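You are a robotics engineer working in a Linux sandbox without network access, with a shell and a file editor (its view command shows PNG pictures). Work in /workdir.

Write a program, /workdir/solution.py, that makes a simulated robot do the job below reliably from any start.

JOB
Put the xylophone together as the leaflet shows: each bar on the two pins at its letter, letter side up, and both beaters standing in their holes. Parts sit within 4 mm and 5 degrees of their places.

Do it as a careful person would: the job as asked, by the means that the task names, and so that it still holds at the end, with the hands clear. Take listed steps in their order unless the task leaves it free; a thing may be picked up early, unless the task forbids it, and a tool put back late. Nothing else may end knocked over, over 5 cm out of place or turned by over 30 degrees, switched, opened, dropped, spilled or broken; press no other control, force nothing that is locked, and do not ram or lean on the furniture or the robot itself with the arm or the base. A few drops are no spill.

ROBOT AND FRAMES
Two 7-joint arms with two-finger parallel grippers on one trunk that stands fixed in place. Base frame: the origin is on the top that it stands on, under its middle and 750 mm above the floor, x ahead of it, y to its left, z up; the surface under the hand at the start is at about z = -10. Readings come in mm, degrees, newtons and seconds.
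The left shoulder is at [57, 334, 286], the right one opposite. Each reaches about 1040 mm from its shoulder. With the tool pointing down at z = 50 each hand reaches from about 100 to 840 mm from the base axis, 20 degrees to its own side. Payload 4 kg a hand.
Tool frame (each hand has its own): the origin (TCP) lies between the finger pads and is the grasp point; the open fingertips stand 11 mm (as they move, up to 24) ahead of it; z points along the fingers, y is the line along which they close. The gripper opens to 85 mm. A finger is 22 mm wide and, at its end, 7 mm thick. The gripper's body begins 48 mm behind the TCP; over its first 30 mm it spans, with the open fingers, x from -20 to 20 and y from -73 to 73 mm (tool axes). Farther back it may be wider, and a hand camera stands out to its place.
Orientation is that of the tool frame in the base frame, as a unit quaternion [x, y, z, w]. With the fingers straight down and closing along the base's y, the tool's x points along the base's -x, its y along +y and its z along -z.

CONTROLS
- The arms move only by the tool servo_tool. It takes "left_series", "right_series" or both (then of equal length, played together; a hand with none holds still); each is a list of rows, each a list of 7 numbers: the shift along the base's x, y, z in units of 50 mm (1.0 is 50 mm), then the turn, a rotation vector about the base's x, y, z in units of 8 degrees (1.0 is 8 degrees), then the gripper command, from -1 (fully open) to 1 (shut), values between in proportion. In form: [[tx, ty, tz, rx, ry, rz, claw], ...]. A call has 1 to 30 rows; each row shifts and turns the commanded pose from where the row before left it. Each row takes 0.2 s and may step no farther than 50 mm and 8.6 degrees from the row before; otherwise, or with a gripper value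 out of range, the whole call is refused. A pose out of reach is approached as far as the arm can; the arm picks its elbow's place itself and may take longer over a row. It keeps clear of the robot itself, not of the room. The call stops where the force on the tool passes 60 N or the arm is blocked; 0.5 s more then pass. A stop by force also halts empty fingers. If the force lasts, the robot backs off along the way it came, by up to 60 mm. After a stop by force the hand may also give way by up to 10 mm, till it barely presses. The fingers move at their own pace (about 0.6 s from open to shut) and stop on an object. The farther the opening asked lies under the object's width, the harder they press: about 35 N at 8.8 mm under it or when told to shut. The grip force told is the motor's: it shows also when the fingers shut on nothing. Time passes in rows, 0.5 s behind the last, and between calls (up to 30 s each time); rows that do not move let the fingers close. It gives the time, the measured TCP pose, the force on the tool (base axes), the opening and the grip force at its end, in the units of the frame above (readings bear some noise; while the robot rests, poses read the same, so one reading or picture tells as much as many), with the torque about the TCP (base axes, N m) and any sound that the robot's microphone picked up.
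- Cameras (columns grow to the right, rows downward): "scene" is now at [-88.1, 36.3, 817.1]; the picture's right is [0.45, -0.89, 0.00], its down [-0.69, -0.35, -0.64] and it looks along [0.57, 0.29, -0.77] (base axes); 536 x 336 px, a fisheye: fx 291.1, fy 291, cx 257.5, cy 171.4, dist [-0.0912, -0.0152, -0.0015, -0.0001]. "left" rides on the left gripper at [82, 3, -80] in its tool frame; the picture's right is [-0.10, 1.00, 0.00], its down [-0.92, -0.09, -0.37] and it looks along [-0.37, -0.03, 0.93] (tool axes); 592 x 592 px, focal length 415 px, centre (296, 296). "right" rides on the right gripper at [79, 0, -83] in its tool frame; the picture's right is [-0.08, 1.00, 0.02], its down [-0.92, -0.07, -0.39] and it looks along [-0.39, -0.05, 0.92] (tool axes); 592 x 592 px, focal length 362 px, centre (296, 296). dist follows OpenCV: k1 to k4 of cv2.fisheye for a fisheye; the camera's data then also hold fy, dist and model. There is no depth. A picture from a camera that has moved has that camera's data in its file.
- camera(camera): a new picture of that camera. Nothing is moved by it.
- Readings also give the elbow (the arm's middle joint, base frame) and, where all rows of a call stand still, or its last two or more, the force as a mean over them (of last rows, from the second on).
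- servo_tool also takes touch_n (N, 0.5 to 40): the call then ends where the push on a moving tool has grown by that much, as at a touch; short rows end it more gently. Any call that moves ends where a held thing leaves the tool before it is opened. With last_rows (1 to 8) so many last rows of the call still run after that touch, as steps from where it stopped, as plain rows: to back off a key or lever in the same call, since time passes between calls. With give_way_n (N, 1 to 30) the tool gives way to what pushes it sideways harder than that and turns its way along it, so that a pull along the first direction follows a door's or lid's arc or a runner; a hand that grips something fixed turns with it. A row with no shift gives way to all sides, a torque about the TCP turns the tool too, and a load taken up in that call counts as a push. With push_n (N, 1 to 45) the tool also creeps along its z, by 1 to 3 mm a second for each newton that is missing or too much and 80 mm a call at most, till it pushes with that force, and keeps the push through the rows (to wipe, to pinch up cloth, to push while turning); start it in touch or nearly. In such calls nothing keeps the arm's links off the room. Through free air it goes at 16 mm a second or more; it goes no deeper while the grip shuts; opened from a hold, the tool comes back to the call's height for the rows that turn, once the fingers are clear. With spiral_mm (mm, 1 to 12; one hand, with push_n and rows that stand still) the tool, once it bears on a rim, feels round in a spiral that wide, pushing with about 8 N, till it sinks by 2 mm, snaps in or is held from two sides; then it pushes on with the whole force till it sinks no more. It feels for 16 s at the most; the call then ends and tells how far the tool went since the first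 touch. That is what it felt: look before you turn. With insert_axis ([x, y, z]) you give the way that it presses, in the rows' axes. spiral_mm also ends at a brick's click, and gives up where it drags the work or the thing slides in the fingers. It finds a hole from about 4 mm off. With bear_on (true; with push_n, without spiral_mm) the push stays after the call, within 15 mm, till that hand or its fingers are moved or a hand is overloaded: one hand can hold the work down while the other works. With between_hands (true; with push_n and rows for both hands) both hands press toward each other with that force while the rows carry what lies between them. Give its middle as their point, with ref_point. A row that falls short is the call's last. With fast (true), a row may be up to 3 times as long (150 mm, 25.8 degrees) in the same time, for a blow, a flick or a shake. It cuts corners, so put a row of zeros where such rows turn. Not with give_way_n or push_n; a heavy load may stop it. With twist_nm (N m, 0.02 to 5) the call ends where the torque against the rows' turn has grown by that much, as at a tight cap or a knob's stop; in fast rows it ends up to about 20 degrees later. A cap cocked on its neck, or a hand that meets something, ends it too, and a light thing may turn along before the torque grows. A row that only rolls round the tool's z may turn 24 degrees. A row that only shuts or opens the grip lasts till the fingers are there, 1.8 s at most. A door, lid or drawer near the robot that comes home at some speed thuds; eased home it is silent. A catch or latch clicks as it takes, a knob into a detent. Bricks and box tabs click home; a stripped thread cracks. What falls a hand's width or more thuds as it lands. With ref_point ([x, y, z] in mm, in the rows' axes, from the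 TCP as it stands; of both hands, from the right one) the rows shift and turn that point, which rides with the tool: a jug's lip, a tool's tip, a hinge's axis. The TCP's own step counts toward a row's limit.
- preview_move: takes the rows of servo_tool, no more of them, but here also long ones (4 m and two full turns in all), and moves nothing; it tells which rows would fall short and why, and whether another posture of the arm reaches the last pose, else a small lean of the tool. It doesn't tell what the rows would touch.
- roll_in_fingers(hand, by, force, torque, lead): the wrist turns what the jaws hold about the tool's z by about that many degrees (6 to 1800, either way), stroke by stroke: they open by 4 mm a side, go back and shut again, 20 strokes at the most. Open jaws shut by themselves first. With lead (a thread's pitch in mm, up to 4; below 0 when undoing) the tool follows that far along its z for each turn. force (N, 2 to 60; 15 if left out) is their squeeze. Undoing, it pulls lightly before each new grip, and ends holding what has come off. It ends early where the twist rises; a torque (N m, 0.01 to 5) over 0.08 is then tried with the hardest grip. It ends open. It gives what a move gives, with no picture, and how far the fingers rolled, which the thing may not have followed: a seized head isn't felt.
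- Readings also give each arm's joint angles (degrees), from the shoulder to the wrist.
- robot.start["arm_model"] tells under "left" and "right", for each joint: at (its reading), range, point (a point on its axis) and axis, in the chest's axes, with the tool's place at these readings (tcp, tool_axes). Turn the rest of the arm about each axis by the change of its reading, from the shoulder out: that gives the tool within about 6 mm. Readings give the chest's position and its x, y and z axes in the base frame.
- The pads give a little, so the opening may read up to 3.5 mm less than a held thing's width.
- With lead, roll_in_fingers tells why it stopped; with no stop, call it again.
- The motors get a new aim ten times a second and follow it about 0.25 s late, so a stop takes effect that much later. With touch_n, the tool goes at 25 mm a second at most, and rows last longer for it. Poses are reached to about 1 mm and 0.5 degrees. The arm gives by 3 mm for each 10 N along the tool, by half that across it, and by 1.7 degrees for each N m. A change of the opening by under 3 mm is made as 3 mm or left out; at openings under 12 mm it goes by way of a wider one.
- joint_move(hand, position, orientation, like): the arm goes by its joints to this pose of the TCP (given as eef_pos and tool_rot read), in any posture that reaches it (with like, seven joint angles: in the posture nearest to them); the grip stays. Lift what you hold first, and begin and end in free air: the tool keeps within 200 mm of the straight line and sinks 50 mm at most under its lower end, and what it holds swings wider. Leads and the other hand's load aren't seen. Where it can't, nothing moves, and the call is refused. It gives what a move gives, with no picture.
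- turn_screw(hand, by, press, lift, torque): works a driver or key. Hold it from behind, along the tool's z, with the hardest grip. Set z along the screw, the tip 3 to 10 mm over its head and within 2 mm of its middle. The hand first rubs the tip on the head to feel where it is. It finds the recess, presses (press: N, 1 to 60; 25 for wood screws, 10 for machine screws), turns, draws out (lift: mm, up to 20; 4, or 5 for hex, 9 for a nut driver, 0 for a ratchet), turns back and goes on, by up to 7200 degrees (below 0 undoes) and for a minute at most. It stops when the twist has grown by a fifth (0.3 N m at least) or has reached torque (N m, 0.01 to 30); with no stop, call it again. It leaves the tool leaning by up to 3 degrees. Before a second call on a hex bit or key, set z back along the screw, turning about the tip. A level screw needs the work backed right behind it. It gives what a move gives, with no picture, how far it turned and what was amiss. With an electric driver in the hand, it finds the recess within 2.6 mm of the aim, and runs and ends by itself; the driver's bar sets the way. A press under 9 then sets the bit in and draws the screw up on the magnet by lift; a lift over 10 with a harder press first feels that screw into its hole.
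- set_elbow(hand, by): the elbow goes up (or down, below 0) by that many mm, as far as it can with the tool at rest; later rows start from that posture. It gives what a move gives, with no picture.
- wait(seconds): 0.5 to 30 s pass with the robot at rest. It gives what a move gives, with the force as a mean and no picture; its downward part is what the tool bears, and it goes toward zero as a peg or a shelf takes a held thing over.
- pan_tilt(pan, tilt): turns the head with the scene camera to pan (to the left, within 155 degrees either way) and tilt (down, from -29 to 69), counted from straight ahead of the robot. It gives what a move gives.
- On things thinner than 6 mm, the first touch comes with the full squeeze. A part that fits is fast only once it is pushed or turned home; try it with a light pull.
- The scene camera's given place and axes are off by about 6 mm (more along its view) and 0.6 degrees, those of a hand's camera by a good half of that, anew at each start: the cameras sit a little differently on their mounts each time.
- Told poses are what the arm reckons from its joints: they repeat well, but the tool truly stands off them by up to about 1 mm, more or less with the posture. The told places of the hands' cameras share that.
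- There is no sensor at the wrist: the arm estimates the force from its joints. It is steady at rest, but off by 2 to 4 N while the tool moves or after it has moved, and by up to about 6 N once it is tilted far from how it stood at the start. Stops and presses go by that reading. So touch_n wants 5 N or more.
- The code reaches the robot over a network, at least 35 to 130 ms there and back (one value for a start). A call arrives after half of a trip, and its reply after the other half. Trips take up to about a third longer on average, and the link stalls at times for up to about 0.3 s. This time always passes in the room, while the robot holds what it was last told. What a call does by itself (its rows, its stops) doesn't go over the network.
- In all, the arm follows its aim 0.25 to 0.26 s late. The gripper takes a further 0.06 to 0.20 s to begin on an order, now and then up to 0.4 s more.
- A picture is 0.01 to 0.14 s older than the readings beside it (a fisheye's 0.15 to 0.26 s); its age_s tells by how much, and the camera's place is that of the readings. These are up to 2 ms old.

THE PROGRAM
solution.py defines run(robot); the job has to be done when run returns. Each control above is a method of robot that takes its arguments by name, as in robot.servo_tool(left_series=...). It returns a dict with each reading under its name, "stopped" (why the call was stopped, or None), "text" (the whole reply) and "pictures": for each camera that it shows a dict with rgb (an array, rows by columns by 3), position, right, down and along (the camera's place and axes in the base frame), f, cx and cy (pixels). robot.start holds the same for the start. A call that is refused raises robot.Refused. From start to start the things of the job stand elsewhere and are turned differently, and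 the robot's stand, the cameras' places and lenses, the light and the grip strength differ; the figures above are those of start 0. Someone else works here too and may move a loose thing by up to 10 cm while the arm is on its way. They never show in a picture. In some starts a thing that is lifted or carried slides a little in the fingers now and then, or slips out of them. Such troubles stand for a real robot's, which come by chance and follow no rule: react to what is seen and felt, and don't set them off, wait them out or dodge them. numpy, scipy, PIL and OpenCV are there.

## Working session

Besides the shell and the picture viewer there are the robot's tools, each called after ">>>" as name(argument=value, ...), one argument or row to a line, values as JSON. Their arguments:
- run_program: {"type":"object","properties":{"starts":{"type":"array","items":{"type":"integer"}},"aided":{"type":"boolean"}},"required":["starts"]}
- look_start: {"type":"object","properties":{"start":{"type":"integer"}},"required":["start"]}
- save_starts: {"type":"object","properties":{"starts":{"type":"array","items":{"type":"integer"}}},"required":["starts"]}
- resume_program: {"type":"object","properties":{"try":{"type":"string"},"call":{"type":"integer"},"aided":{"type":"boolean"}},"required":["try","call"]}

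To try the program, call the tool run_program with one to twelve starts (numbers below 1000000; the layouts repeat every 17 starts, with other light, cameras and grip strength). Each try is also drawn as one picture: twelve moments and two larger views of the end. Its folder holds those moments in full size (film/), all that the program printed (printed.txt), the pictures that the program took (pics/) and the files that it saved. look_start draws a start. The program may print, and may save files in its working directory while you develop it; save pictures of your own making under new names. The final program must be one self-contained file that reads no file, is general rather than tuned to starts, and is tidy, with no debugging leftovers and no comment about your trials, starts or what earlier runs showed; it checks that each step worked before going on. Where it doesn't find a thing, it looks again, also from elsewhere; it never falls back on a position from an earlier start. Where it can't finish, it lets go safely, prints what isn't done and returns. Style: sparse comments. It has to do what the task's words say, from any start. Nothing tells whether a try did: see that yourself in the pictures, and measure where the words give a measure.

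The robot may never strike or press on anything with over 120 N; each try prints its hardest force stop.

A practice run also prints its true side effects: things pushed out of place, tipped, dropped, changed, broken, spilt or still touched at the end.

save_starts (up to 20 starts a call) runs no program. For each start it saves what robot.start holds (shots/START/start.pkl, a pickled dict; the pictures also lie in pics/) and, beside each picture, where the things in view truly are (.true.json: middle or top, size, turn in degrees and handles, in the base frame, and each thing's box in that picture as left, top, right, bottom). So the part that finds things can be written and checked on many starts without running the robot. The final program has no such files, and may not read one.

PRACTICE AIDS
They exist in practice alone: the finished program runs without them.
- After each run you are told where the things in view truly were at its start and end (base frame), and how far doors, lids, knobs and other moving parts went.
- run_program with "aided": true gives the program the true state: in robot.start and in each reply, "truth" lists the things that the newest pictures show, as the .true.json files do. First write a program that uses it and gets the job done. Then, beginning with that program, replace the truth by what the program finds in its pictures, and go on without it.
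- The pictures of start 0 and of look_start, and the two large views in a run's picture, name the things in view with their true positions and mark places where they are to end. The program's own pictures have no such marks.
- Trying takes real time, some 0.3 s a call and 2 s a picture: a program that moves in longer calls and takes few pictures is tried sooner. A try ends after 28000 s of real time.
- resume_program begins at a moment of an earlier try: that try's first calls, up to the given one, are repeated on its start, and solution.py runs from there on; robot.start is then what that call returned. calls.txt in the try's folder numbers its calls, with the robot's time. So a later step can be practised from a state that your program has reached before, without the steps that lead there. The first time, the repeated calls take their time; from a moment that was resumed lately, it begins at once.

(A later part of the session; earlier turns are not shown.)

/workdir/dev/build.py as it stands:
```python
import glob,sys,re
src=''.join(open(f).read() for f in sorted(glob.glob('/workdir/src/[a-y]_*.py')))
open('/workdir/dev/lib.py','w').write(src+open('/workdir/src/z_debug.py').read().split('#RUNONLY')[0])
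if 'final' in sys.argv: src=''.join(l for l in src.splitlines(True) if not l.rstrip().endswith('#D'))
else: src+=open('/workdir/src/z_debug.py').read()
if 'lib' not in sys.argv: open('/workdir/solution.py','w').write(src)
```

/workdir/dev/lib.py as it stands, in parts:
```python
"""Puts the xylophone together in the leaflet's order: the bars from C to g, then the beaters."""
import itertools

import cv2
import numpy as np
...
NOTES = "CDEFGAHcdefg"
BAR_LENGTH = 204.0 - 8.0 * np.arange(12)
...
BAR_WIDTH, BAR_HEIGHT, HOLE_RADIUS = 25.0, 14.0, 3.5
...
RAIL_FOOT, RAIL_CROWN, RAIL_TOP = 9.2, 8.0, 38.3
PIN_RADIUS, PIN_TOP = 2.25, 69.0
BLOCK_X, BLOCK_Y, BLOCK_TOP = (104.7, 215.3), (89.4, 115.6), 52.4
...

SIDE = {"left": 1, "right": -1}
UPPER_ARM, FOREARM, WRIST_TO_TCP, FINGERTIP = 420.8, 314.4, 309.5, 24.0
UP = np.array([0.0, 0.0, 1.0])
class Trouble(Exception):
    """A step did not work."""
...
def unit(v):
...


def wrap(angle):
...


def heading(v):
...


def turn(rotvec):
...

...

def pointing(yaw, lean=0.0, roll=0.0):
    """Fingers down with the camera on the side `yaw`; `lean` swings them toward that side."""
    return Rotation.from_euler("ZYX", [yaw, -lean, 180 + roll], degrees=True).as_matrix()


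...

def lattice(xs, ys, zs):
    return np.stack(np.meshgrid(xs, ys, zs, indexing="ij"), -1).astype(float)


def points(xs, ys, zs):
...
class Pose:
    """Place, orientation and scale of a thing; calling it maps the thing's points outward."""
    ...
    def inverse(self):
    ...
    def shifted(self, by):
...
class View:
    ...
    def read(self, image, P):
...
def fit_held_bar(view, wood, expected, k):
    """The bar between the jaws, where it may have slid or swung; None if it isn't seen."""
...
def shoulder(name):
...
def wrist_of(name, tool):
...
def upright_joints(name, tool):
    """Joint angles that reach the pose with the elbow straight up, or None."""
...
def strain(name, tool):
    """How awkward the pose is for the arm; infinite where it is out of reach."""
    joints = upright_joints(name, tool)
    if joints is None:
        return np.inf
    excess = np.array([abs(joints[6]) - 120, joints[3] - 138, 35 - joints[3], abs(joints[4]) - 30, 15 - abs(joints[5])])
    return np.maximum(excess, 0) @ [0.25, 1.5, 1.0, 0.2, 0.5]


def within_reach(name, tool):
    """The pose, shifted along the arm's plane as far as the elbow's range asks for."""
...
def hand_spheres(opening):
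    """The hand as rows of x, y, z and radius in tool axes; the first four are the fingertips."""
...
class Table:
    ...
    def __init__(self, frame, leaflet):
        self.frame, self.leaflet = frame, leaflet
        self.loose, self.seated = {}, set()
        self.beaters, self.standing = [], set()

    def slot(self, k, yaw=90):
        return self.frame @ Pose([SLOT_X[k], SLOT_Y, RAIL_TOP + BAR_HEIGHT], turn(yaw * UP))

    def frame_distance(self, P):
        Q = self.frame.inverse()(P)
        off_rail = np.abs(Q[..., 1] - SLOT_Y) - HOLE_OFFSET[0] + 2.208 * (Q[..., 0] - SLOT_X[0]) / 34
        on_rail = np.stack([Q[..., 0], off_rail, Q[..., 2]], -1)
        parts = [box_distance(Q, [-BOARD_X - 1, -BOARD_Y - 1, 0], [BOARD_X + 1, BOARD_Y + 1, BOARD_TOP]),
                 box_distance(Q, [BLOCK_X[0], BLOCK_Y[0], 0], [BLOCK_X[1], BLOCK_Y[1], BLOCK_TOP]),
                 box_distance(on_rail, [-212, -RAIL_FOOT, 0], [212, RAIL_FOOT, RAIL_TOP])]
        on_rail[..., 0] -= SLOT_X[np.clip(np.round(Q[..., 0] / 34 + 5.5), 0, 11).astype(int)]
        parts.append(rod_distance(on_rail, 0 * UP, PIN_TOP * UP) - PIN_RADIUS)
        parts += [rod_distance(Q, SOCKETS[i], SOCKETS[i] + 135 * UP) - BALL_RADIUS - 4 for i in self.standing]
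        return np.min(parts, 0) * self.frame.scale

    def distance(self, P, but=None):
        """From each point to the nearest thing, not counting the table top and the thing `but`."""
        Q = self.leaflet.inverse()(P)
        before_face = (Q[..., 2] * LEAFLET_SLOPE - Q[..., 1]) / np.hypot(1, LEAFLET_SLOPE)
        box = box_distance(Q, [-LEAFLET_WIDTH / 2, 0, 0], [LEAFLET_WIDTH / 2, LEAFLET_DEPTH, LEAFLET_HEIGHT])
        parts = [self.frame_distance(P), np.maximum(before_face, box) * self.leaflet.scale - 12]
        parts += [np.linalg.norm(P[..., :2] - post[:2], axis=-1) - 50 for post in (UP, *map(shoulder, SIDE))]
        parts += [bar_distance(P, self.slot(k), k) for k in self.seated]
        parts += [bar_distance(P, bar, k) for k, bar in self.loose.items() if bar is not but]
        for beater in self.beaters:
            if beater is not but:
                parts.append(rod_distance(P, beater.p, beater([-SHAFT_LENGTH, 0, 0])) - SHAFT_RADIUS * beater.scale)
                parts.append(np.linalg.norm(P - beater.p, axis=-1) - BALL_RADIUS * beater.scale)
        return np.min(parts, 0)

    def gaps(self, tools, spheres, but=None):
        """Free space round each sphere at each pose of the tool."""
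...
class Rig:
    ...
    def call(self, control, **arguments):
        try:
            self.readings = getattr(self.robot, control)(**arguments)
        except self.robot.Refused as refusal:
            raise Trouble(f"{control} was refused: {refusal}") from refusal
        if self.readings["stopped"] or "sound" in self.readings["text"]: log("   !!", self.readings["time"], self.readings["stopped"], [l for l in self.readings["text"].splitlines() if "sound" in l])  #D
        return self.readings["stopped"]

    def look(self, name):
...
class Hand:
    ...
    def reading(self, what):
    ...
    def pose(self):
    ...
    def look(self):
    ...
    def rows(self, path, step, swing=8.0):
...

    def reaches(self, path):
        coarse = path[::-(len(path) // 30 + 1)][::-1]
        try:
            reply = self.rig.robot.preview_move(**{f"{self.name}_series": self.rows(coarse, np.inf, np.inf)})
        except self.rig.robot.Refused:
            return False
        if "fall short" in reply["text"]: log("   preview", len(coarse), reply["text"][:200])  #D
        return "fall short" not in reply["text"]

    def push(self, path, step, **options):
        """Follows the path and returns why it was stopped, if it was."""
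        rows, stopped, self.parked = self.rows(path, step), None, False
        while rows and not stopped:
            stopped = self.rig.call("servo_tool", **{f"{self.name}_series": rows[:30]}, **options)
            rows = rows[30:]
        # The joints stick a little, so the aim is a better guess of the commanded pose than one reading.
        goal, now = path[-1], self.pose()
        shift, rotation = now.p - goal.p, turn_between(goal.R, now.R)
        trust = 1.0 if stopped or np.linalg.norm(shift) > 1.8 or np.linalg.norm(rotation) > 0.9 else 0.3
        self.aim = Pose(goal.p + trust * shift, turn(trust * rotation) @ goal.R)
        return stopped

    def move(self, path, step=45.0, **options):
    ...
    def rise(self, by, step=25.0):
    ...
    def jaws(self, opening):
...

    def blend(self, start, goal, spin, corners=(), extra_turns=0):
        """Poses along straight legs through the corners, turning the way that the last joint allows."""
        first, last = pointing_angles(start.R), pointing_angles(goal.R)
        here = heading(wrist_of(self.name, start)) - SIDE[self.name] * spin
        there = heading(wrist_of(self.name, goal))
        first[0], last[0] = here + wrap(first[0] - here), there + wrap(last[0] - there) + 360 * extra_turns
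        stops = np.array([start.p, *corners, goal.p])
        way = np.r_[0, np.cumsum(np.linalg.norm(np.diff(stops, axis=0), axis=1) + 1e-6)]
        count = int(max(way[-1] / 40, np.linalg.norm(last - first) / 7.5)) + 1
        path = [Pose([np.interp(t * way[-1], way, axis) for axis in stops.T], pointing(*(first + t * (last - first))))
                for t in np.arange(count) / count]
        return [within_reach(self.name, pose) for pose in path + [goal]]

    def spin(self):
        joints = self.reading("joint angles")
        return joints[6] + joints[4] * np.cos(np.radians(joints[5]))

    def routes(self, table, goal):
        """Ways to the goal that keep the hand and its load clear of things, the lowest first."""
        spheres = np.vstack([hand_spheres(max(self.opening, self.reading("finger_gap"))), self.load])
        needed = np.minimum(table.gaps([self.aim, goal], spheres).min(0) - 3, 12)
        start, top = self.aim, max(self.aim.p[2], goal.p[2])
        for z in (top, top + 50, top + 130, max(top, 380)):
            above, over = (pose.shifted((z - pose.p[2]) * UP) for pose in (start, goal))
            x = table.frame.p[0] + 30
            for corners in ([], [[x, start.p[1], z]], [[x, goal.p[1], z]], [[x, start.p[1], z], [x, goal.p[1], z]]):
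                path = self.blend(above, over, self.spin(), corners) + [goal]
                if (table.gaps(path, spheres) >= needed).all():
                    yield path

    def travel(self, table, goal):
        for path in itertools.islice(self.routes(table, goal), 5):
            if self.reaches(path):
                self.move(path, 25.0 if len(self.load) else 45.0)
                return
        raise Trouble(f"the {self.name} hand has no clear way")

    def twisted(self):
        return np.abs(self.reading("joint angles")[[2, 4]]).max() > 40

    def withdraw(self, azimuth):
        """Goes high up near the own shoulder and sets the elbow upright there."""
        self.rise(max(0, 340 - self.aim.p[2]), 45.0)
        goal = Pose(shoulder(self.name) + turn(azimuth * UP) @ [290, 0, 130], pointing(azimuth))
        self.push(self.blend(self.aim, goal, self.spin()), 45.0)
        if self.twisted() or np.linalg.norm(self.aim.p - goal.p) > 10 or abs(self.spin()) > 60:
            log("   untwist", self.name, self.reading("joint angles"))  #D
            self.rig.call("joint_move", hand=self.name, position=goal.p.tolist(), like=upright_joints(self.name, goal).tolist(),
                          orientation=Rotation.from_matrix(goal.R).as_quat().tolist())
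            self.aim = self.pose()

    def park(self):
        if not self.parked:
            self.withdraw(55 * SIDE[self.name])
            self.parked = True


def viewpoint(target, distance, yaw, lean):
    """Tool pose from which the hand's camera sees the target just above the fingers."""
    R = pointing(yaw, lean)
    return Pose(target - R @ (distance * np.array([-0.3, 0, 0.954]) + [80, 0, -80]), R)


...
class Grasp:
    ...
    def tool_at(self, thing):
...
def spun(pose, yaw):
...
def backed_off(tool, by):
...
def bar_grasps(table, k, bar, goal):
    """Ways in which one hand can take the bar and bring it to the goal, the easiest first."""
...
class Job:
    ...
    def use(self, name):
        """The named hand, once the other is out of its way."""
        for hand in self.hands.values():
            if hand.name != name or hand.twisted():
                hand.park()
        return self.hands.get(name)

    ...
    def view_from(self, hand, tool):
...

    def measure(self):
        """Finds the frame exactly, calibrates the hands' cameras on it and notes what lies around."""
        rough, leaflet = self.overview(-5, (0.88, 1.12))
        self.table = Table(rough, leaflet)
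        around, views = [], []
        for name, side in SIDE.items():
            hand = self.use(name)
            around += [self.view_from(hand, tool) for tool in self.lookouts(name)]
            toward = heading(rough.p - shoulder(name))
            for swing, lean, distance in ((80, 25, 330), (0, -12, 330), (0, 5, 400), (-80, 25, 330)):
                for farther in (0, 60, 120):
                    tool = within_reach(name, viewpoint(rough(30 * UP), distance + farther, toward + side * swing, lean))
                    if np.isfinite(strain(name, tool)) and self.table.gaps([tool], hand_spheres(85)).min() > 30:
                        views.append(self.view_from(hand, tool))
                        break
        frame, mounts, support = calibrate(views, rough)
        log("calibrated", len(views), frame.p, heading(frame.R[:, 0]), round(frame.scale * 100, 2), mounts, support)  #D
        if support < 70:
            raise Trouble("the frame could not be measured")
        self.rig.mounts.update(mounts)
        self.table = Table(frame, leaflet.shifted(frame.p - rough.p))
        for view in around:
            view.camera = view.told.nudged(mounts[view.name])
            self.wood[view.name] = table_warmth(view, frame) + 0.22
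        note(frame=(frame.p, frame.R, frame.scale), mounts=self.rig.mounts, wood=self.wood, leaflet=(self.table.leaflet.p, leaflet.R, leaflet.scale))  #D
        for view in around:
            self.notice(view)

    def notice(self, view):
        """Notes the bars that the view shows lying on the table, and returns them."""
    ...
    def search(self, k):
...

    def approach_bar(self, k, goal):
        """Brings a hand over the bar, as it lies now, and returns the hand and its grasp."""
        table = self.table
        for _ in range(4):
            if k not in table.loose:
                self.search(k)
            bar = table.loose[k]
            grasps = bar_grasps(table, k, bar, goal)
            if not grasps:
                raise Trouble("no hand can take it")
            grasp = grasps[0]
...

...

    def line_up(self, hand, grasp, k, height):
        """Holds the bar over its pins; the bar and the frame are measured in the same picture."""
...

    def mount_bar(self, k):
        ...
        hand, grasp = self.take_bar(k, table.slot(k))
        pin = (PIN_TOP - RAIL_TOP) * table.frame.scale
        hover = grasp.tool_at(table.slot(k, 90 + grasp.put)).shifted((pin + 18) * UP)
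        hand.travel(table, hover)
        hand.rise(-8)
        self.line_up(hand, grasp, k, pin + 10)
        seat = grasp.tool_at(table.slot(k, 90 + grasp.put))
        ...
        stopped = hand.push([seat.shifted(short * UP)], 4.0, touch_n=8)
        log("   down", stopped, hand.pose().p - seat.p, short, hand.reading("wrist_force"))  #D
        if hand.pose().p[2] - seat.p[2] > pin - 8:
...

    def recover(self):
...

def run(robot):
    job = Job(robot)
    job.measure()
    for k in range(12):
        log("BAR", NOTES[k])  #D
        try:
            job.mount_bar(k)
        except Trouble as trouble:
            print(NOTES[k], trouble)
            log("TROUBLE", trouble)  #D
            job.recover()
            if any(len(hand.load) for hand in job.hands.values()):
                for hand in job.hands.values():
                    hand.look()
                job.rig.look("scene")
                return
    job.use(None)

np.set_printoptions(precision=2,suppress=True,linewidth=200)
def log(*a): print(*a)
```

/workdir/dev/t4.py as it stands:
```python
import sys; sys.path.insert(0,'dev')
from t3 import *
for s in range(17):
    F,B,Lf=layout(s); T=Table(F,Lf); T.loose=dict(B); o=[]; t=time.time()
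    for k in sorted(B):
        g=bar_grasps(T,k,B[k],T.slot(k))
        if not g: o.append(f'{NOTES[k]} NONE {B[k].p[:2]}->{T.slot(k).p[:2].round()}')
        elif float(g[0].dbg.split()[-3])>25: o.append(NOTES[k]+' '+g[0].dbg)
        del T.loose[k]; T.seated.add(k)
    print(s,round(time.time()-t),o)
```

View /workdir/dev/m.png

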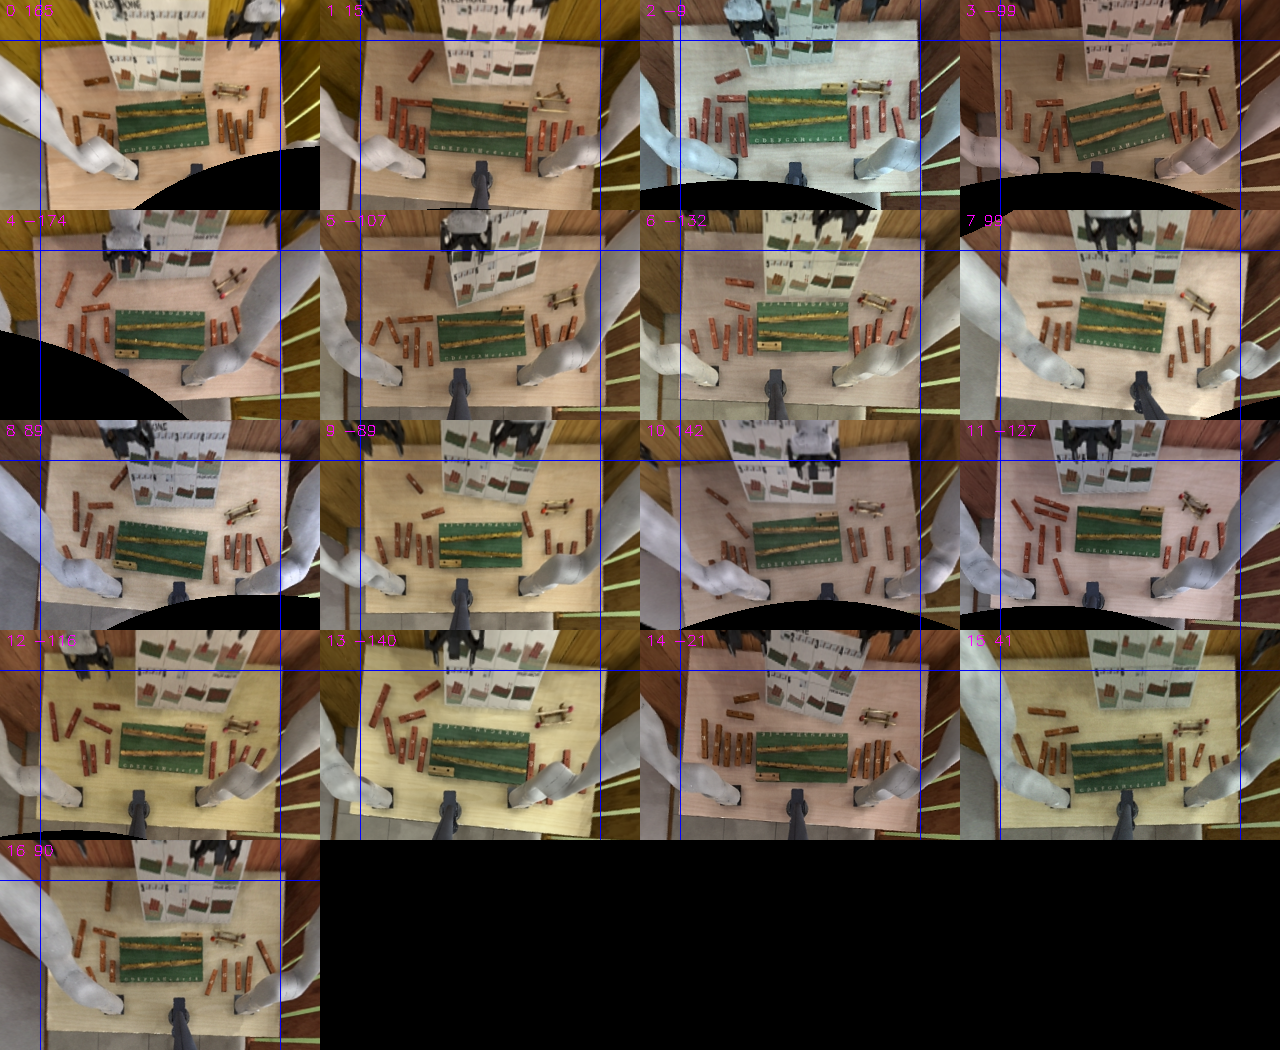

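```bash
cd /workdir && python3 - <<'EOF'
import re
def sub(f,a,b):
    s=open(f).read(); assert s.count(a)==1,(f,a,s.count(a)); open(f,'w').write(s.replace(a,b))
open('dev/ed.py','w').write('''def sub(f,a,b):
    f='/workdir/src/'+f
    import glob; f=glob.glob(f+'*')[0]
    s=open(f).read(); assert s.count(a)==1,(f,a,s.count(a)); open(f,'w').write(s.replace(a,b))
def between(f,a,b,new):
    import glob; f=glob.glob('/workdir/src/'+f+'*')[0]
    s=open(f).read(); i=s.index(a); j=s.index(b,i+1) if b else len(s); open(f,'w').write(s[:i]+new+s[j:])
''')
import sys; sys.path.insert(0,'dev')
from ed import *
sub('f_','''abs(joints[4]) - 30, 15 - abs(joints[5])])
    return np.maximum(excess, 0) @ [0.25, 1.5, 1.0, 0.2, 0.5]''','''abs(joints[4]) - 30,
                       15 - abs(joints[5]), abs(joints[5]) - 98])
    return np.maximum(excess, 0) @ [0.25, 1.5, 1.0, 0.2, 0.5, 1.0]''')
sub('f_','''        parts += [np.linalg.norm(P[..., :2] - post''','''        parts += [TABLE_DEPTH - P[..., 0], np.maximum(TABLE_HALF - np.abs(P[..., 1] - self.middle), P[..., 2] - RAILING_TOP)]
        parts += [np.linalg.norm(P[..., :2] - post''')
sub('f_','self.frame, self.leaflet = frame, leaflet','self.frame, self.leaflet, self.middle = frame, leaflet, frame.p[1]')
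sub('a_','''
SIDE = {''','''TABLE_HALF, TABLE_DEPTH, RAILING_TOP = 650.0, 740.0, 220.0

SIDE = {''')
between('g_','    def travel(','    def park(','''    def travel(self, table, goal):
        self.untwist()
        for path in itertools.islice(self.routes(table, goal), 5):
            if self.reaches(path):
                self.move(path, 25.0 if len(self.load) else 45.0)
                return
        raise Trouble(f"the {self.name} hand has no clear way")

    def twisted(self):
        sideways = unit(np.cross(UP, wrist_of(self.name, self.aim)))
        return abs((self.reading("elbow") - shoulder(self.name)) @ sideways) > 70

    def untwist(self):
        if self.twisted():
            before = self.reading("joint angles")  #D
            self.rig.call("set_elbow", hand=self.name, by=200)
            log("   elbow", before, self.reading("joint angles"), self.pose().p - self.aim.p)  #D

    def withdraw(self, azimuth):
        """Goes high up near the own shoulder and takes the upright posture there."""
        self.rise(max(0, 340 - self.aim.p[2]), 45.0)
        goal = Pose(shoulder(self.name) + turn(azimuth * UP) @ [290, 0, 130], pointing(azimuth))
        self.push(self.blend(self.aim, goal, self.spin()), 45.0)
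        self.untwist()
        if self.twisted() or np.linalg.norm(self.aim.p - goal.p) > 10 or np.abs(self.reading("joint angles")[[2, 4, 6]]).max() > 70:
            log("   joint move", self.name, self.reading("joint angles"))  #D
            self.rig.call("joint_move", hand=self.name, position=goal.p.tolist(), like=upright_joints(self.name, goal).tolist(),
                          orientation=Rotation.from_matrix(goal.R).as_quat().tolist())
            self.aim = self.pose()

''')
sub('i_','if hand.name != name or hand.twisted():','if hand.name != name:')
sub('i_','''                for farther in (0, 60, 120):
                    tool = within_reach(name, viewpoint(rough(30 * UP), distance + farther, toward + side * swing, lean))
                    if np.isfinite(strain(name, tool)) and self.table.gaps([tool], hand_spheres(85)).min() > 30:
                        views.append(self.view_from(hand, tool))
                        break
''','''                views += self.any_view(hand, [viewpoint(rough(30 * UP), distance + farther, toward + side * swing * share, lean + more)
                                              for more in (0, 8) for share in (1, 0.6) for farther in (0, 80)])
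''')
sub('i_','''    def measure(self):''','''    def any_view(self, hand, tools):
        """A list with the view from the first of these poses that the hand can take easily, if there is one."""
        for tool in (within_reach(hand.name, tool) for tool in tools):
            if strain(hand.name, tool) < 10 and self.table.gaps([tool], hand_spheres(85)).min() > 30:
                with suppress(Trouble):
                    return [self.view_from(hand, tool)]
        return []

    def measure(self):''')
sub('a_','import itertools\n','import itertools\nfrom contextlib import suppress\n')
EOF
python3 dev/build.py
```

```text
(no output)
```

>>> run_program(
  starts=[0],
)

```text
start 0: the program crashed; ended at 237 s after 182 calls; force stops 0; side effects: none; picture: runs/010_start0/film.png
truly, at the start (base frame, mm): xylophone frame middle [284.0, 165.0, 25.0], turned -84.0 degrees; low c note bar middle [161.0, 423.0, -3.0], turned 91.0 degrees; low d note bar middle [235.0, 586.0, -3.0], turned 98.0 degrees; low e note bar middle [257.0, -174.0, -3.0], turned -83.0 degrees; low f note bar middle [283.0, 676.0, -3.0], turned -84.0 degrees; low g note bar middle [231.0, -220.0, -3.0], turned 97.0 degrees; low a note bar middle [285.0, -123.0, -3.0], turned 94.0 degrees; high c note bar middle [401.0, -334.0, -3.0], turned 84.0 degrees; high d note bar middle [294.0, -267.0, -3.0], turned 90.0 degrees; high e note bar middle [336.0, 495.0, -3.0], turned -6.0 degrees; high f note bar middle [505.0, 496.0, -3.0], turned -170.0 degrees; high g note bar middle [232.0, 473.0, -3.0], turned -98.0 degrees; beater middle [433.0, -164.0, 9.0], turned -7.0 degrees; beater middle [477.0, -174.0, 9.0], turned -7.0 degrees; beater rest middle [455.0, -169.0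, 1.0], turned -97.0 degrees; leaflet middle [557.0, 178.0, 123.0], turned -90.0 degrees
truly, at the end (base frame, mm): xylophone frame middle [284.0, 165.0, 25.0], turned -84.0 degrees; low c note bar middle [273.0, 352.0, 39.0], turned 96.0 degrees; low d note bar middle [165.0, 611.0, -3.0], turned 94.0 degrees; low e note bar middle [257.0, -174.0, -3.0], turned -83.0 degrees; low f note bar middle [284.0, 251.0, 39.0], turned -84.0 degrees; low g note bar middle [231.0, -220.0, -3.0], turned 97.0 degrees; low a note bar middle [285.0, -123.0, -3.0], turned 94.0 degrees; low h note bar middle [124.0, 523.0, -3.0], turned 90.0 degrees; high c note bar middle [401.0, -334.0, -3.0], turned 84.0 degrees; high d note bar middle [294.0, -267.0, -3.0], turned 90.0 degrees; high e note bar middle [306.0, 47.0, 39.0], turned -84.0 degrees; high f note bar middle [505.0, 496.0, -3.0], turned -170.0 degrees; high g note bar middle [313.0, -19.0, 39.0], turned -84.0 degrees; beater middle [433.0, -164.0, 9.0], turned -7.0 degrees; beater middle [477.0, -174.0, 9.0], turned -7.0 degrees; beater rest middle [455.0, -169.0, 1.0], turned -97.0 degrees
D stopped in row 4 (left hand): the force on the tool changed by as much as was asked; the commanded pose now lies on the row's line, as far along as the tool got
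E the left hand has no clear way
G the left hand has no clear way
A the left hand has no clear way
H the left hand has no clear way
c joint_move was refused: it found no way there; nothing moved
d the left hand has no clear way
f the left hand has no clear way
Traceback (most recent call last):
  File "solution.py", line 1026, in run
    try: _run(robot)
         ~~~~^^^^^^^
  File "solution.py", line 1012, in run
    job.use(None)
    ~~~~~~~^^^^^^
  File "solution.py", line 830, in use
    hand.park()
    ~~~~~~~~~^^
  File "solution.py", line 751, in park
    self.withdraw(55 * SIDE[self.name])
    ~~~~~~~~~~~~~^^^^^^^^^^^^^^^^^^^^^^
  File "solution.py", line 739, in withdraw
    self.rise(max(0, 340 - self.aim.p[2]), 45.0)
    ~~~~~~~~~^^^^^^^^^^^^^^^^^^^^^^^^^^^^^^^^^^^
  File "solution.py", line 682, in rise
    self.move([within_reach(self.name, self.aim.shifted(by * UP))], step)
    ~~~~~~~~~^^^^^^^^^^^^^^^^^^^^^^^^^^^^^^^^^^^^^^^^^^^^^^^^^^^^^^^^^^^^
  File "solution.py", line 679, in move
    raise Trouble(f"the {self.name} hand fell short of its goal")
<run_path>.Trouble: the left hand fell short of its goal
```

```bash
cd /workdir && cat $(ls -d runs/* | tail -1)/log.txt | cut -c1-220 | head -80
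```

```text
  [v000 scene t=19]
  [v001 scene t=20]
overview 0.98 [269.21 158.57  -5.  ] -84.10 0.95 0.90 [536.05 167.42  -5.  ]
  [v002 left t=24]
  [v003 left t=26]
  [v004 left t=30]
   elbow [ -0.9  27.6 -59.   98.   20.   80.3 -23.9] [ 21.4  18.3 -23.6  98.8   6.4  76.6  -7.6] [-0.4   0.47 -0.17]
  [v005 left t=34]
  [v006 left t=38]
  [v007 right t=48]
  [v008 right t=50]
  [v009 right t=54]
   elbow [ 47.3  49.4 -52.1  54.8  35.7  93.5 -20.6] [ 58.7  42.4 -19.   55.5  12.5  87.8  -7.4] [-0.3  -0.45  0.28]
  [v010 right t=58]
  [v011 right t=62]
calibrated 6 [283.81 165.07 -11.88] -83.99 99.92 {'left': array([-1.59, -0.32, -1.18,  0.05, -0.29,  0.43]), 'right': array([-4.35, -3.89,  2.65,  0.05,  0.22, -0.27])} 246
   sees F(0.3) e(0.2) f(-0.2) g(0.2)
   sees C(0.6) D(-0.0) F(0.5,moved 0.5) H(-0.1) e(0.1,moved 0.5) f(-0.0,moved 0.7) g(0.2,moved 0.6)
   sees E(-0.0) G(-0.2) A(0.1) c(-0.2) d(-0.0)
   sees E(0.0,moved 0.7) G(0.4,moved 1.1) A(-0.1,moved 1.2) c(-0.2,moved 1.1) d(-0.1,moved 0.7)
BAR C
   left lean 30 along 0 spare 12 cost 57 swing 5
  [v012 left t=78]
   sees C(0.3,moved 1.9) H(0.1,moved 2.0)
   gap 24.90 24.98 [-1.1 -2.1 -0.7] [  -8.9   42.2   14.9  138.5    1.7   28.5 -160. ]
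  [v013 left t=98]
   held fit [1.5 0.  0. ] [ 0.39 -0.19 -0.11  0.01 -0.14 -0.03] 84 32 rim bias -0.17
   frame [-1.21 -0.07  0.23] 0.06 89
   error [-0.58  0.27  0.16 -0.58 -0.29  0.23]
   !! 100.80 stopped in row 10 (left hand): the force on the tool changed by as much as was asked; the commanded pose now lies on the row's line, as far along as the tool got []
   down stopped in row 10 (left hand): the force on the tool changed by as much as was asked; the commanded pose now lies on the row's line, as far along as the tool got [-0.72 -0.67  3.6 ] 1.00 [ 0.6 -2.   0.3]
  [v014 left t=103]
BAR D
   left lean -10 along 0 spare 12 cost 17 swing 2
  [v015 left t=111]
   sees D(0.4,moved 0.8) F(0.3,moved 1.0)
   !! 114.40 stopped in row 4 (left hand): the force on the tool changed by as much as was asked; the commanded pose now lies on the row's line, as far along as the tool got []
TROUBLE stopped in row 4 (left hand): the force on the tool changed by as much as was asked; the commanded pose now lies on the row's line, as far along as the tool got
BAR E
   left lean -10 along 0 spare 8 cost 23 swing 1
   elbow [ -1.3  45.9  72.9 123.8 135.8 -54.8 -87.1] [ -22.6   29.6   35.4  123.   165.2  -40.2 -120.9] [-0.38 -0.07 -0.59]
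   preview 23 left hand would fall short: row 18, 19, 20, 21 (row 18: joint 6, 7 at its end (1 is at the shoulder); short by 21.0 mm and 0.0 degrees; another posture of the arm reaches the last pose)
   preview 21 left hand would fall short: row 17, 18, 19, 20, 21 (row 17: joint 6, 7 at its end (1 is at the shoulder); short by 20.0 mm and 0.0 degrees; another posture of the arm reaches the last pose)
   preview 23 left hand would fall short: row 19, 20, 21, 22, 23 (row 19: joint 6, 7 at its end (1 is at the shoulder); short by 19.0 mm and 0.0 degrees; another posture of the arm reaches the last pose)
   preview 23 left hand would fall short: row 18, 19, 20, 21, 22, 23 (row 18: joint 6, 7 at its end (1 is at the shoulder); short by 27.0 mm and 0.0 degrees; another posture of the arm reaches the last pose)
   preview 24 left hand would fall short: row 19, 20, 21, 22, 23, 24 (row 19: joint 6, 7 at its end (1 is at the shoulder); short by 22.0 mm and 0.0 degrees; another posture of the arm reaches the last pose)
TROUBLE the left hand has no clear way
BAR F
   left lean 0 along 12 spare 12 cost 15 swing 0
   elbow [ -12.7   23.5   47.7  119.3  167.6  -51.6 -121. ] [ -20.1   21.4   37.1  118.8  172.9  -50.9 -127.3] [ 0.02 -0.03  0.1 ]
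  [v016 left t=123]
   sees F(0.7,moved 0.2)
   gap 24.90 24.98 [-0.2  0.3  1.2] [-39.1  42.7  24.7 112.7 147.3 -31.8 -99.8]
   elbow [ -36.6   39.2   28.3  112.   149.5  -36.3 -101.5] [ -42.2   38.    20.   111.9  157.8  -34.  -109.3] [-0.44  0.24  0.01]
  [v017 left t=137]
   held fit [ 0. -2.  2.] [ 0.94 -0.91  0.14  0.01  0.17 -0.04] 87 45 rim bias -0.12
   frame [2.32 1.28 0.07] -0.05 117
   error [ 2.04 -1.77 -0.63  2.04 -1.66 -0.34]
  [v018 left t=138]
   held fit [ 1.5  2.  -2. ] [-0.26 -0.02  0.26  0.01  0.   -0.04] 87 45 rim bias -0.09
   frame [-0.04 -0.18  0.18] -0.02 108
   error [ 0.1  -0.32 -0.79  0.1  -0.17 -0.5 ]
   !! 141.20 stopped in row 11 (left hand): the force on the tool changed by as much as was asked; the commanded pose now lies on the row's line, as far along as the tool got []
   down stopped in row 11 (left hand): the force on the tool changed by as much as was asked; the commanded pose now lies on the row's line, as far along as the tool got [-0.04  0.27  4.09] 1.00 [ 0.1 -0.4  0.9]
  [v019 left t=144]
BAR G
   left lean 0 along 0 spare 8 cost 15 swing 1
   elbow [  77.6   22.1   77.1  138.4  145.7  -41.4 -160.9] [  69.2   15.8   62.4  138.1  155.7  -36.7 -174. ] [ 0.1  -0.28  0.25]
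   preview 14 left hand would fall short: row 7, 8, 9, 10, 11, 12, 13, 14 (row 7: the arm would meet the robot's body; short by 17.0 mm and 0.0 degrees; another posture of the arm reaches the last pose)
   preview 15 left hand would fall short: row 8, 9, 10, 11, 12, 13, 14 (row 8: the arm would meet the robot's body; short by 17.0 mm and 0.0 degrees; another posture of the arm reaches the last pose)
   preview 16 left hand would fall short: row 9, 10, 11, 12, 13, 14, 15, 16 (row 9: joint 6, 7 at its end (1 is at the shoulder); short by 30.0 mm and 0.0 degrees; another posture of the arm reaches the last pose)
   preview 17 left hand would fall short: row 10, 11, 12, 13, 14, 15, 16, 17 (row 10: joint 6, 7 at its end (1 is at the shoulder); short by 38.0 mm and 0.0 degrees; another posture of the arm reaches the last pose
   preview 14 left hand would fall short: row 7, 8, 9, 10, 11, 12, 13, 14 (row 7: the arm would meet the robot's body; short by 7.0 mm and 0.0 degrees; another posture of the arm reaches the last pose)
TROUBLE the left hand has no clear way
BAR A
   left lean 0 along 0 spare 12 cost 2 swing 3
   elbow [ 100.9   15.7   99.7  131.9  159.9  -52.3 -174.5] [ 100.6   15.7   99.4  131.9  160.   -52.3 -174.5] [-0.17  0.27 -0.09]
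   preview 12 left hand would fall short: row 9, 10, 11, 12 (row 9: joint 6, 7 at its end (1 is at the shoulder); short by 6.0 mm and 0.0 degrees; another posture of the arm reaches the last pose)
   preview 12 left hand would fall short: row 10, 11, 12 (row 10: joint 6, 7 at its end (1 is at the shoulder); short by 41.0 mm and 0.0 degrees; another posture of the arm reaches the last pose)
   preview 13 left hand would fall short: row 10, 11, 12, 13 (row 10: joint 6, 7 at its end (1 is at the shoulder); short by 37.0 mm and 0.0 degrees; another posture of the arm reaches the last pose)
```

```bash
cd /workdir && R=runs/010_start0; python3 dev/pm.py dev/m.png 3 480 $R/v012.pkl $R/v013.pkl $R/v014.pkl $R/v015.pkl $R/v016.pkl $R/v018.pkl; grep -E "down|gap|held|error" $R/log.txt | tail -12 | sed 's/stopped in row \([0-9]*\).*tool got/STOP\1/' | cut -c1-150; sed -n 62,80p $R/calls.txt | cut -c1-120
```

```text
   error [0.06 0.47 0.01 0.06 0.44 0.29]
   down STOP10 [ 0.71 -0.48  4.34] 1.00 [ 0.9 -2.6 -0.1]
   gap 24.90 24.98 [ 1.3 -0.5  0.5] [  1.   40.6  44.5 142.1 123.3 -24.4 -79.2]
   held fit [-1.5 -2.   2. ] [ 0.09 -1.2   0.54 -0.    0.22 -0.26] 118 62 rim bias -0.14
   error [-1.09  1.   -0.3  -1.09  1.39 -0.08]
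   held fit [0. 0. 0.] [ 0.29  0.03 -0.4   0.01  0.05 -0.1 ] 116 64 rim bias -0.15
   error [-0.99 -0.05 -0.06 -0.99  0.   -0.29]
   held fit [-1.5  0.   0. ] [-0.11 -0.07  0.19  0.01 -0.18  0.02] 117 64 rim bias -0.17
   error [-0.98 -0.05 -0.08 -0.98 -0.04 -0.25]
   held fit [0. 0. 0.] [-0.22  0.14 -0.16 -0.01 -0.01  0.1 ] 120 64 rim bias -0.16
   error [0.12 0.08 0.18 0.13 0.09 0.  ]
   down STOP10 [-0.29  0.53  3.6 ] 1.00 [-0.4 -0.7 -0.8]
62 103.5 s camera
63 103.8 s preview_move
64 110.7 s servo_tool
65 110.8 s camera
66 113.1 s servo_tool
67 114.4 s servo_tool
68 115.6 s servo_tool
69 117.8 s set_elbow
70 117.9 s preview_move
71 118.0 s preview_move
72 118.2 s preview_move
73 118.2 s preview_move
74 118.4 s preview_move
75 119.5 s servo_tool
76 120.9 s set_elbow
77 121.0 s preview_move
78 123.0 s servo_tool
79 123.1 s camera
80 124.6 s servo_tool
```

View /workdir/dev/m.png

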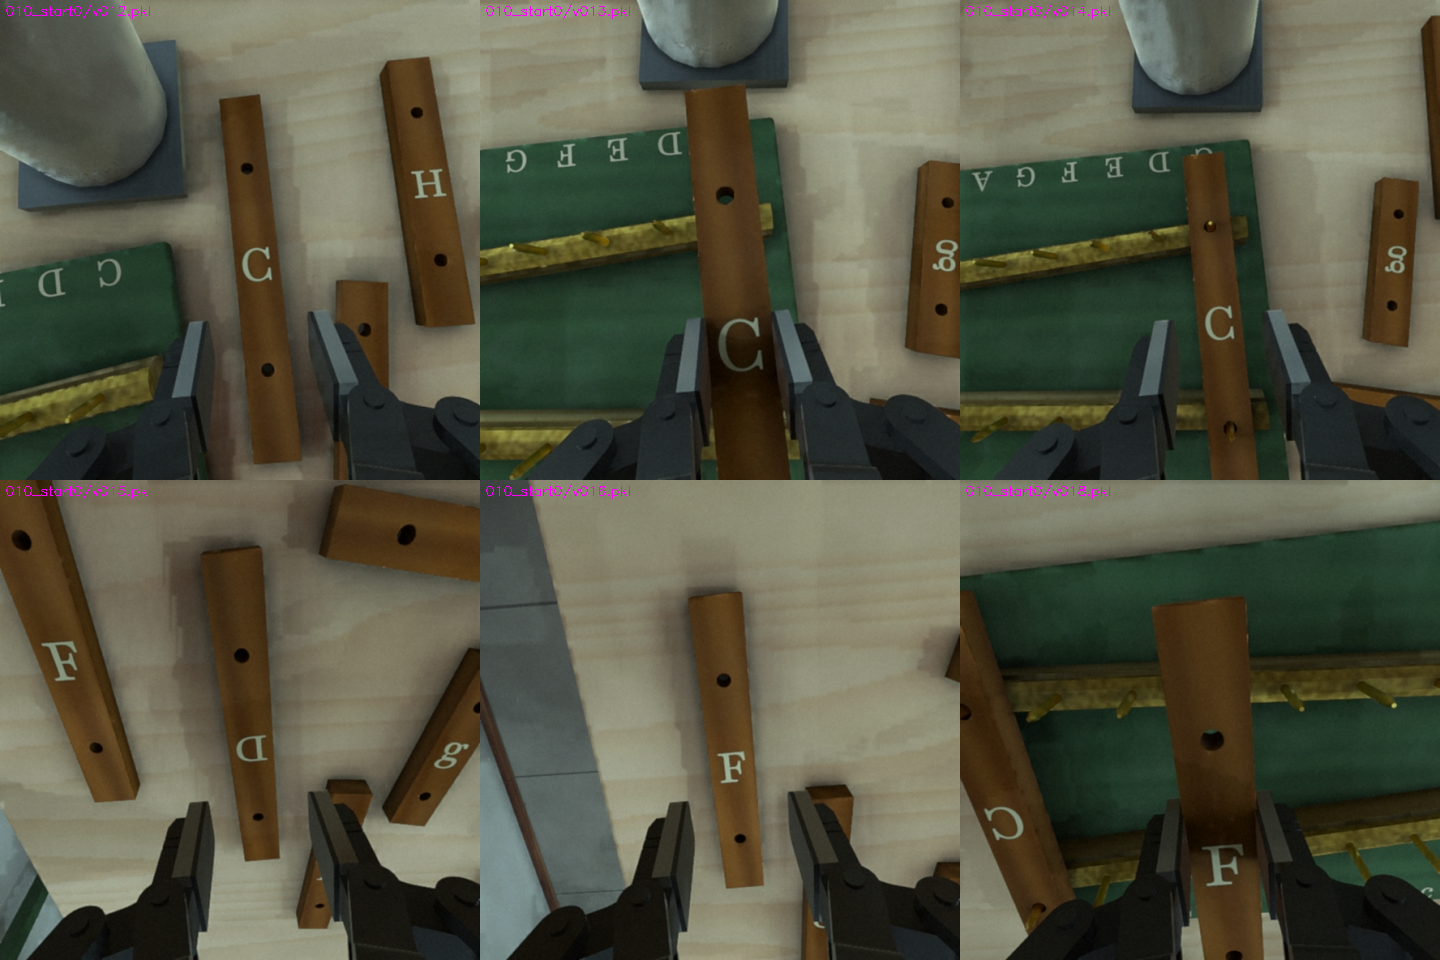

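```bash
cd /workdir && python3 - <<'EOF'
import sys; sys.path.insert(0,'dev')
from ed import *
between('a_','def pointing(','def lattice(','''def pointing(yaw, lean=0.0):
    """Fingers down with the camera on the side `yaw`; `lean` swings them toward that side."""
    return Rotation.from_euler("ZYX", [yaw, -lean, 180], degrees=True).as_matrix()


def tilt_and_yaw(R):
    """The turn about a level axis and the yaw for which R is turn(tilt) @ pointing(yaw)."""
    tilt = unit(np.cross(R[:, 2], UP)) * np.degrees(np.arccos(np.clip(-R[2, 2], -1, 1)))
    return tilt, heading(turn(-tilt) @ R[:, 0])


''')
sub('a_','PIN_RADIUS, PIN_TOP = 2.25, 69.0','PIN_RADIUS, PIN_TOP, SEAT = 2.25, 69.0, 42.0')
sub('f_','RAIL_TOP + BAR_HEIGHT]','SEAT + BAR_HEIGHT]')
sub('f_','[212, RAIL_FOOT, RAIL_TOP]','[212, RAIL_FOOT, SEAT]')
sub('f_','''15 - abs(joints[5]), abs(joints[5]) - 98])
    return np.maximum(excess, 0) @ [0.25, 1.5, 1.0, 0.2, 0.5, 1.0]''','''15 - joints[5], joints[5] - 98])
    return np.maximum(excess, 0) @ [0.25, 1.5, 1.0, 0.2, 1.0, 1.0]''')
sub('g_','''if self.readings["stopped"] or "sound" in self.readings["text"]: log("   !!", self.readings["time"], self.readings["stopped"],''','''if (self.readings["stopped"] and "as was asked" not in self.readings["stopped"]) or "sound" in self.readings["text"]: log("   !!", self.readings["time"], self.readings["stopped"],''')
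between('g_','    def reaches(','    def push(','''    def reaches(self, *legs):
        stride = sum(map(len, legs)) // (30 - len(legs)) + 1
        coarse = [pose for leg in legs for pose in leg[::-stride][::-1]]
        try:
            reply = self.rig.robot.preview_move(**{f"{self.name}_series": self.rows(coarse, np.inf, np.inf)})
        except self.rig.robot.Refused:
            return False
        if "fall short" in reply["text"]: log("   preview", len(coarse), reply["text"][22:130])  #D
        return "fall short" not in reply["text"]

''')
between('g_','    def blend(','def viewpoint(','''    def spin(self):
        joints = self.reading("joint angles")
        return joints[6] + joints[4] * np.cos(np.radians(joints[5]))

    def blend(self, start, goal, spin=0.0, corners=()):
        """Poses along straight legs through the corners, turning the way that the last joint allows."""
        here, there = (heading(wrist_of(self.name, pose)) for pose in (start, goal))
        first = np.r_[(*tilt_and_yaw(turn(-here * UP) @ start.R), here)]
        last = np.r_[(*tilt_and_yaw(turn(-there * UP) @ goal.R), there)]
        first[3] = wrap(first[3] + SIDE[self.name] * spin) - SIDE[self.name] * spin
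        stops = np.array([start.p, *corners, goal.p])
        way = np.r_[0, np.cumsum(np.linalg.norm(np.diff(stops, axis=0), axis=1) + 1e-6)]
        count = int(max(way[-1] / 40, np.linalg.norm([*(last - first)[:2], (last - first)[3:].sum()]) / 7)) + 1
        path = []
        for t in np.arange(count) / count:
            angles = first + t * (last - first)
            path.append(Pose([np.interp(t * way[-1], way, axis) for axis in stops.T],
                             turn(angles[4] * UP) @ turn(angles[:3]) @ pointing(angles[3])))
        return [within_reach(self.name, pose) for pose in path + [goal]]

    def routes(self, table, goal):
        """Ways to the goal that keep the hand and its load clear of things, the lowest first."""
        spheres = np.vstack([hand_spheres(max(self.opening, self.reading("finger_gap"))), self.load])
        needed = np.minimum(table.gaps([self.aim, goal], spheres).min(0) - 3, 12)
        start, top = self.aim, max(self.aim.p[2], goal.p[2])
        for z in (top, top + 50, top + 130, max(top, 380)):
            above, over = (pose.shifted((z - pose.p[2]) * UP) for pose in (start, goal))
            x = table.frame.p[0] + 30
            for corners in ([], [[x, start.p[1], z]], [[x, goal.p[1], z]], [[x, start.p[1], z], [x, goal.p[1], z]]):
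                path = self.blend(above, over, self.spin(), corners) + [goal]
                if (table.gaps(path, spheres) >= needed).all():
                    yield path

    def travel(self, table, goal):
        self.raise_elbow()
        for path in itertools.islice(self.routes(table, goal), 6):
            if self.reaches(path):
                self.move(path, 25.0 if len(self.load) else 45.0)
                return
        raise Trouble(f"the {self.name} hand has no clear way")

    def elbow_swing(self):
        sideways = unit(np.cross(UP, wrist_of(self.name, self.aim)))
        return abs((self.reading("elbow") - shoulder(self.name)) @ sideways)

    def raise_elbow(self):
        if self.elbow_swing() > 80:
            before = self.reading("joint angles")  #D
            self.rig.call("set_elbow", hand=self.name, by=200)
            log("   elbow", before, self.reading("joint angles"))  #D

    def withdraw(self, goal):
        high = within_reach(self.name, self.aim.shifted(max(0, 350 - self.aim.p[2]) * UP))
        if self.push([high], 45.0) or self.aim.p[2] < 300 or self.push(self.blend(self.aim, goal, self.spin()), 45.0):
            raise Trouble(f"the {self.name} hand could not withdraw")

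    def unwind(self, limit=75):
        """Brings a wound-up arm back upright, with the tool in line with the forearm so that it swings little."""
        self.raise_elbow()
        if self.elbow_swing() > 2 * limit or np.abs(self.reading("joint angles")[[2, 4]]).max() > limit:
            log("   unwind", self.name, self.reading("joint angles"))  #D
            goal = Pose(shoulder(self.name) + [520, 0, 190], pointing(0, 58))
            self.withdraw(goal)
            self.rig.call("joint_move", hand=self.name, position=goal.p.tolist(), like=upright_joints(self.name, goal).tolist(),
                          orientation=Rotation.from_matrix(goal.R).as_quat().tolist())
            self.aim = self.pose()

    def park(self):
        if not self.parked:
            azimuth = 55 * SIDE[self.name]
            self.unwind()
            self.withdraw(Pose(shoulder(self.name) + turn(azimuth * UP) @ [290, 0, 130], pointing(azimuth)))
            self.parked = True


''')
sub('i_','''                hand.park()
        return self.hands.get(name)''','''                hand.park()
        if name:
            self.hands[name].unwind()
        return self.hands.get(name)''')
between('i_','    def approach_bar(','    def line_up(','''    def choose(self, grasps, thing, goal):
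        """The first grasp with which an arm, from its present posture, gets to the thing and on to the goal."""
        for grasp in grasps[:8] + grasps[8:80:4]:
            hand = self.use(grasp.name)
            tool, put = grasp.tool_at(spun(thing, grasp.taken)), grasp.tool_at(spun(goal, grasp.put))
            way = next(hand.routes(self.table, backed_off(tool, 70)), None)
            carry = hand.blend(tool.shifted(90 * UP), put.shifted(50 * UP))
            if way and hand.reaches(way, [tool], carry[:1], carry, [put]):
                log("  ", grasp.dbg)  #D
                return hand, grasp
        raise Trouble("no hand can take it")

    def approach_bar(self, k, goal):
        """Brings a hand over the bar, as it lies now, and returns the hand and its grasp."""
        table = self.table
        for _ in range(4):
            if k not in table.loose:
                self.search(k)
            bar = table.loose[k]
            hand, grasp = self.choose(bar_grasps(table, k, bar, goal), bar, goal)
            hand.opening = grasp.opening
            seen = self.notice(self.view_from(hand, backed_off(grasp.tool_at(spun(bar, grasp.taken)), 70)))
            if k not in seen:
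                del table.loose[k]
            elif np.linalg.norm(seen[k].p - bar.p) < 6 and abs(seen[k].R[:, 0] @ bar.R[:, 1]) < 0.08:
                table.loose[k] = spun(seen[k], 0 if seen[k].R[:, 0] @ bar.R[:, 0] > 0 else 180)
                return hand, grasp
        raise Trouble("it does not stay where it was seen")

    def take_bar(self, k, goal):
        hand, grasp = self.approach_bar(k, goal)
        bar = spun(self.table.loose[k], grasp.taken)
        tool = grasp.tool_at(bar)
        hand.move([backed_off(tool, 45), backed_off(tool, 20)], 20.0)
        stopped = hand.push([tool], 5.0, touch_n=10)
        if stopped: log("   touched", hand.pose().p - tool.p)  #D
        seen = fit_held_bar(hand.look(), self.wood[hand.name], bar, k)
        if hand.pose().p[2] > tool.p[2] + 4 or seen is None or np.linalg.norm(seen.p - bar.p) > 6:
            hand.move([backed_off(tool, 70)], 20.0)
            raise Trouble("it is not between the jaws")
        if stopped:
            hand.rise(1.5)
        gap = hand.jaws(0)
        log("   gap", gap - BAR_WIDTH * bar.scale, hand.reading("wrist_force"), hand.reading("joint angles"))  #D
        del self.table.loose[k]
        if abs(gap + 1 - BAR_WIDTH * bar.scale) > 3:
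            raise Trouble("the jaws missed it")
        grasp.hold = hand.pose().inverse() @ bar
        along = np.linspace(-0.5, 0.5, 11) * (BAR_LENGTH[k] - 14)
        hand.load = np.c_[grasp.hold(points(along, [-6, 6], -7)), np.full(22, 8.0)]
        hand.rise(30, 10.0)
        return hand, grasp

''')
sub('i_','pin = (PIN_TOP - RAIL_TOP)','pin = (PIN_TOP - SEAT)')
sub('i_','(pin + 18) * UP','(pin + 22) * UP')
sub('i_','hand.rise(-8)','hand.rise(-10)')
sub('i_','k, pin + 10)','k, pin + 12)')
sub('i_','log("   down", stopped,','log("   down", bool(stopped),')
between('i_','def run(',None,'''def run(robot):
    job = Job(robot)
    job.measure()
    for k in range(12):
      for _ in range(2):
        log("BAR", NOTES[k])  #D
        try:
            job.mount_bar(k)
            break
        except Trouble as trouble:
            print(NOTES[k], str(trouble)[:90])
            log("TROUBLE", trouble)  #D
            job.recover()
            if any(len(hand.load) for hand in job.hands.values()):
                for hand in job.hands.values():
                    hand.look()
                job.rig.look("scene")
                return
    job.use(None)
''')
EOF
python3 dev/build.py; python3 dev/t4.py | cut -c1-400
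```

```text
0 2 ['C left lean 30 along 0 spare 12 cost 57 swing 5', 'H left lean 20 along -12 spare 12 cost 45 swing 6']
1 2 ['C right lean 20 along -12 spare 12 cost 34 swing 6', 'D right lean 20 along -12 spare 12 cost 32 swing 7', 'A NONE [ 128. -236.]->[271.  32.]']
2 2 ['D right lean 20 along -25 spare 4 cost 54 swing 4', 'E left lean 10 along 0 spare 4 cost 35 swing 2']
3 2 ['d right lean 0 along -25 spare 4 cost 36 swing 11']
4 2 ['G right lean -10 along 0 spare 12 cost 26 swing 112']
5 2 ['D right lean 20 along 0 spare 12 cost 34 swing 3']
6 2 ['F right lean 0 along -12 spare 4 cost 32 swing 0', 'A right lean -10 along 25 spare 12 cost 44 swing 4', 'g left lean -10 along 12 spare 12 cost 30 swing 12']
7 1 ['d right lean 20 along 0 spare 12 cost 43 swing 24']
8 2 ['C right lean 20 along -12 spare 12 cost 39 swing 28', 'H left lean 0 along 25 spare 12 cost 31 swing 31']
9 2 ['D right lean -10 along 12 spare 12 cost 32 swing 1', 'c left lean -10 along 12 spare 12 cost 29 swing 16']
10 2 ['C left lean -10 along 0 spare 12 cost 26 swing 6', 'D NONE [ 174. -397.]->[294. 288.]', 'E left lean 20 along -12 spare 12 cost 47 swing 5']
11 2 []
12 1 []
13 2 ['E NONE [ 228. -393.]->[ 254. -265.]', 'F right lean 30 along -12 spare 12 cost 50 swing 0', 'G right lean 30 along 0 spare 12 cost 47 swing 1']
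14 2 ['C right lean -10 along 12 spare 12 cost 29 swing 2']
15 1 ['C left lean -10 along 12 spare 12 cost 31 swing 16', 'D left lean -10 along 0 spare 12 cost 30 swing 16', 'G right lean 20 along 0 spare 12 cost 34 swing 8', 'd right lean 20 along -12 spare 12 cost 40 swing 2']
16 2 ['e left lean 20 along 0 spare 12 cost 36 swing 21']
```

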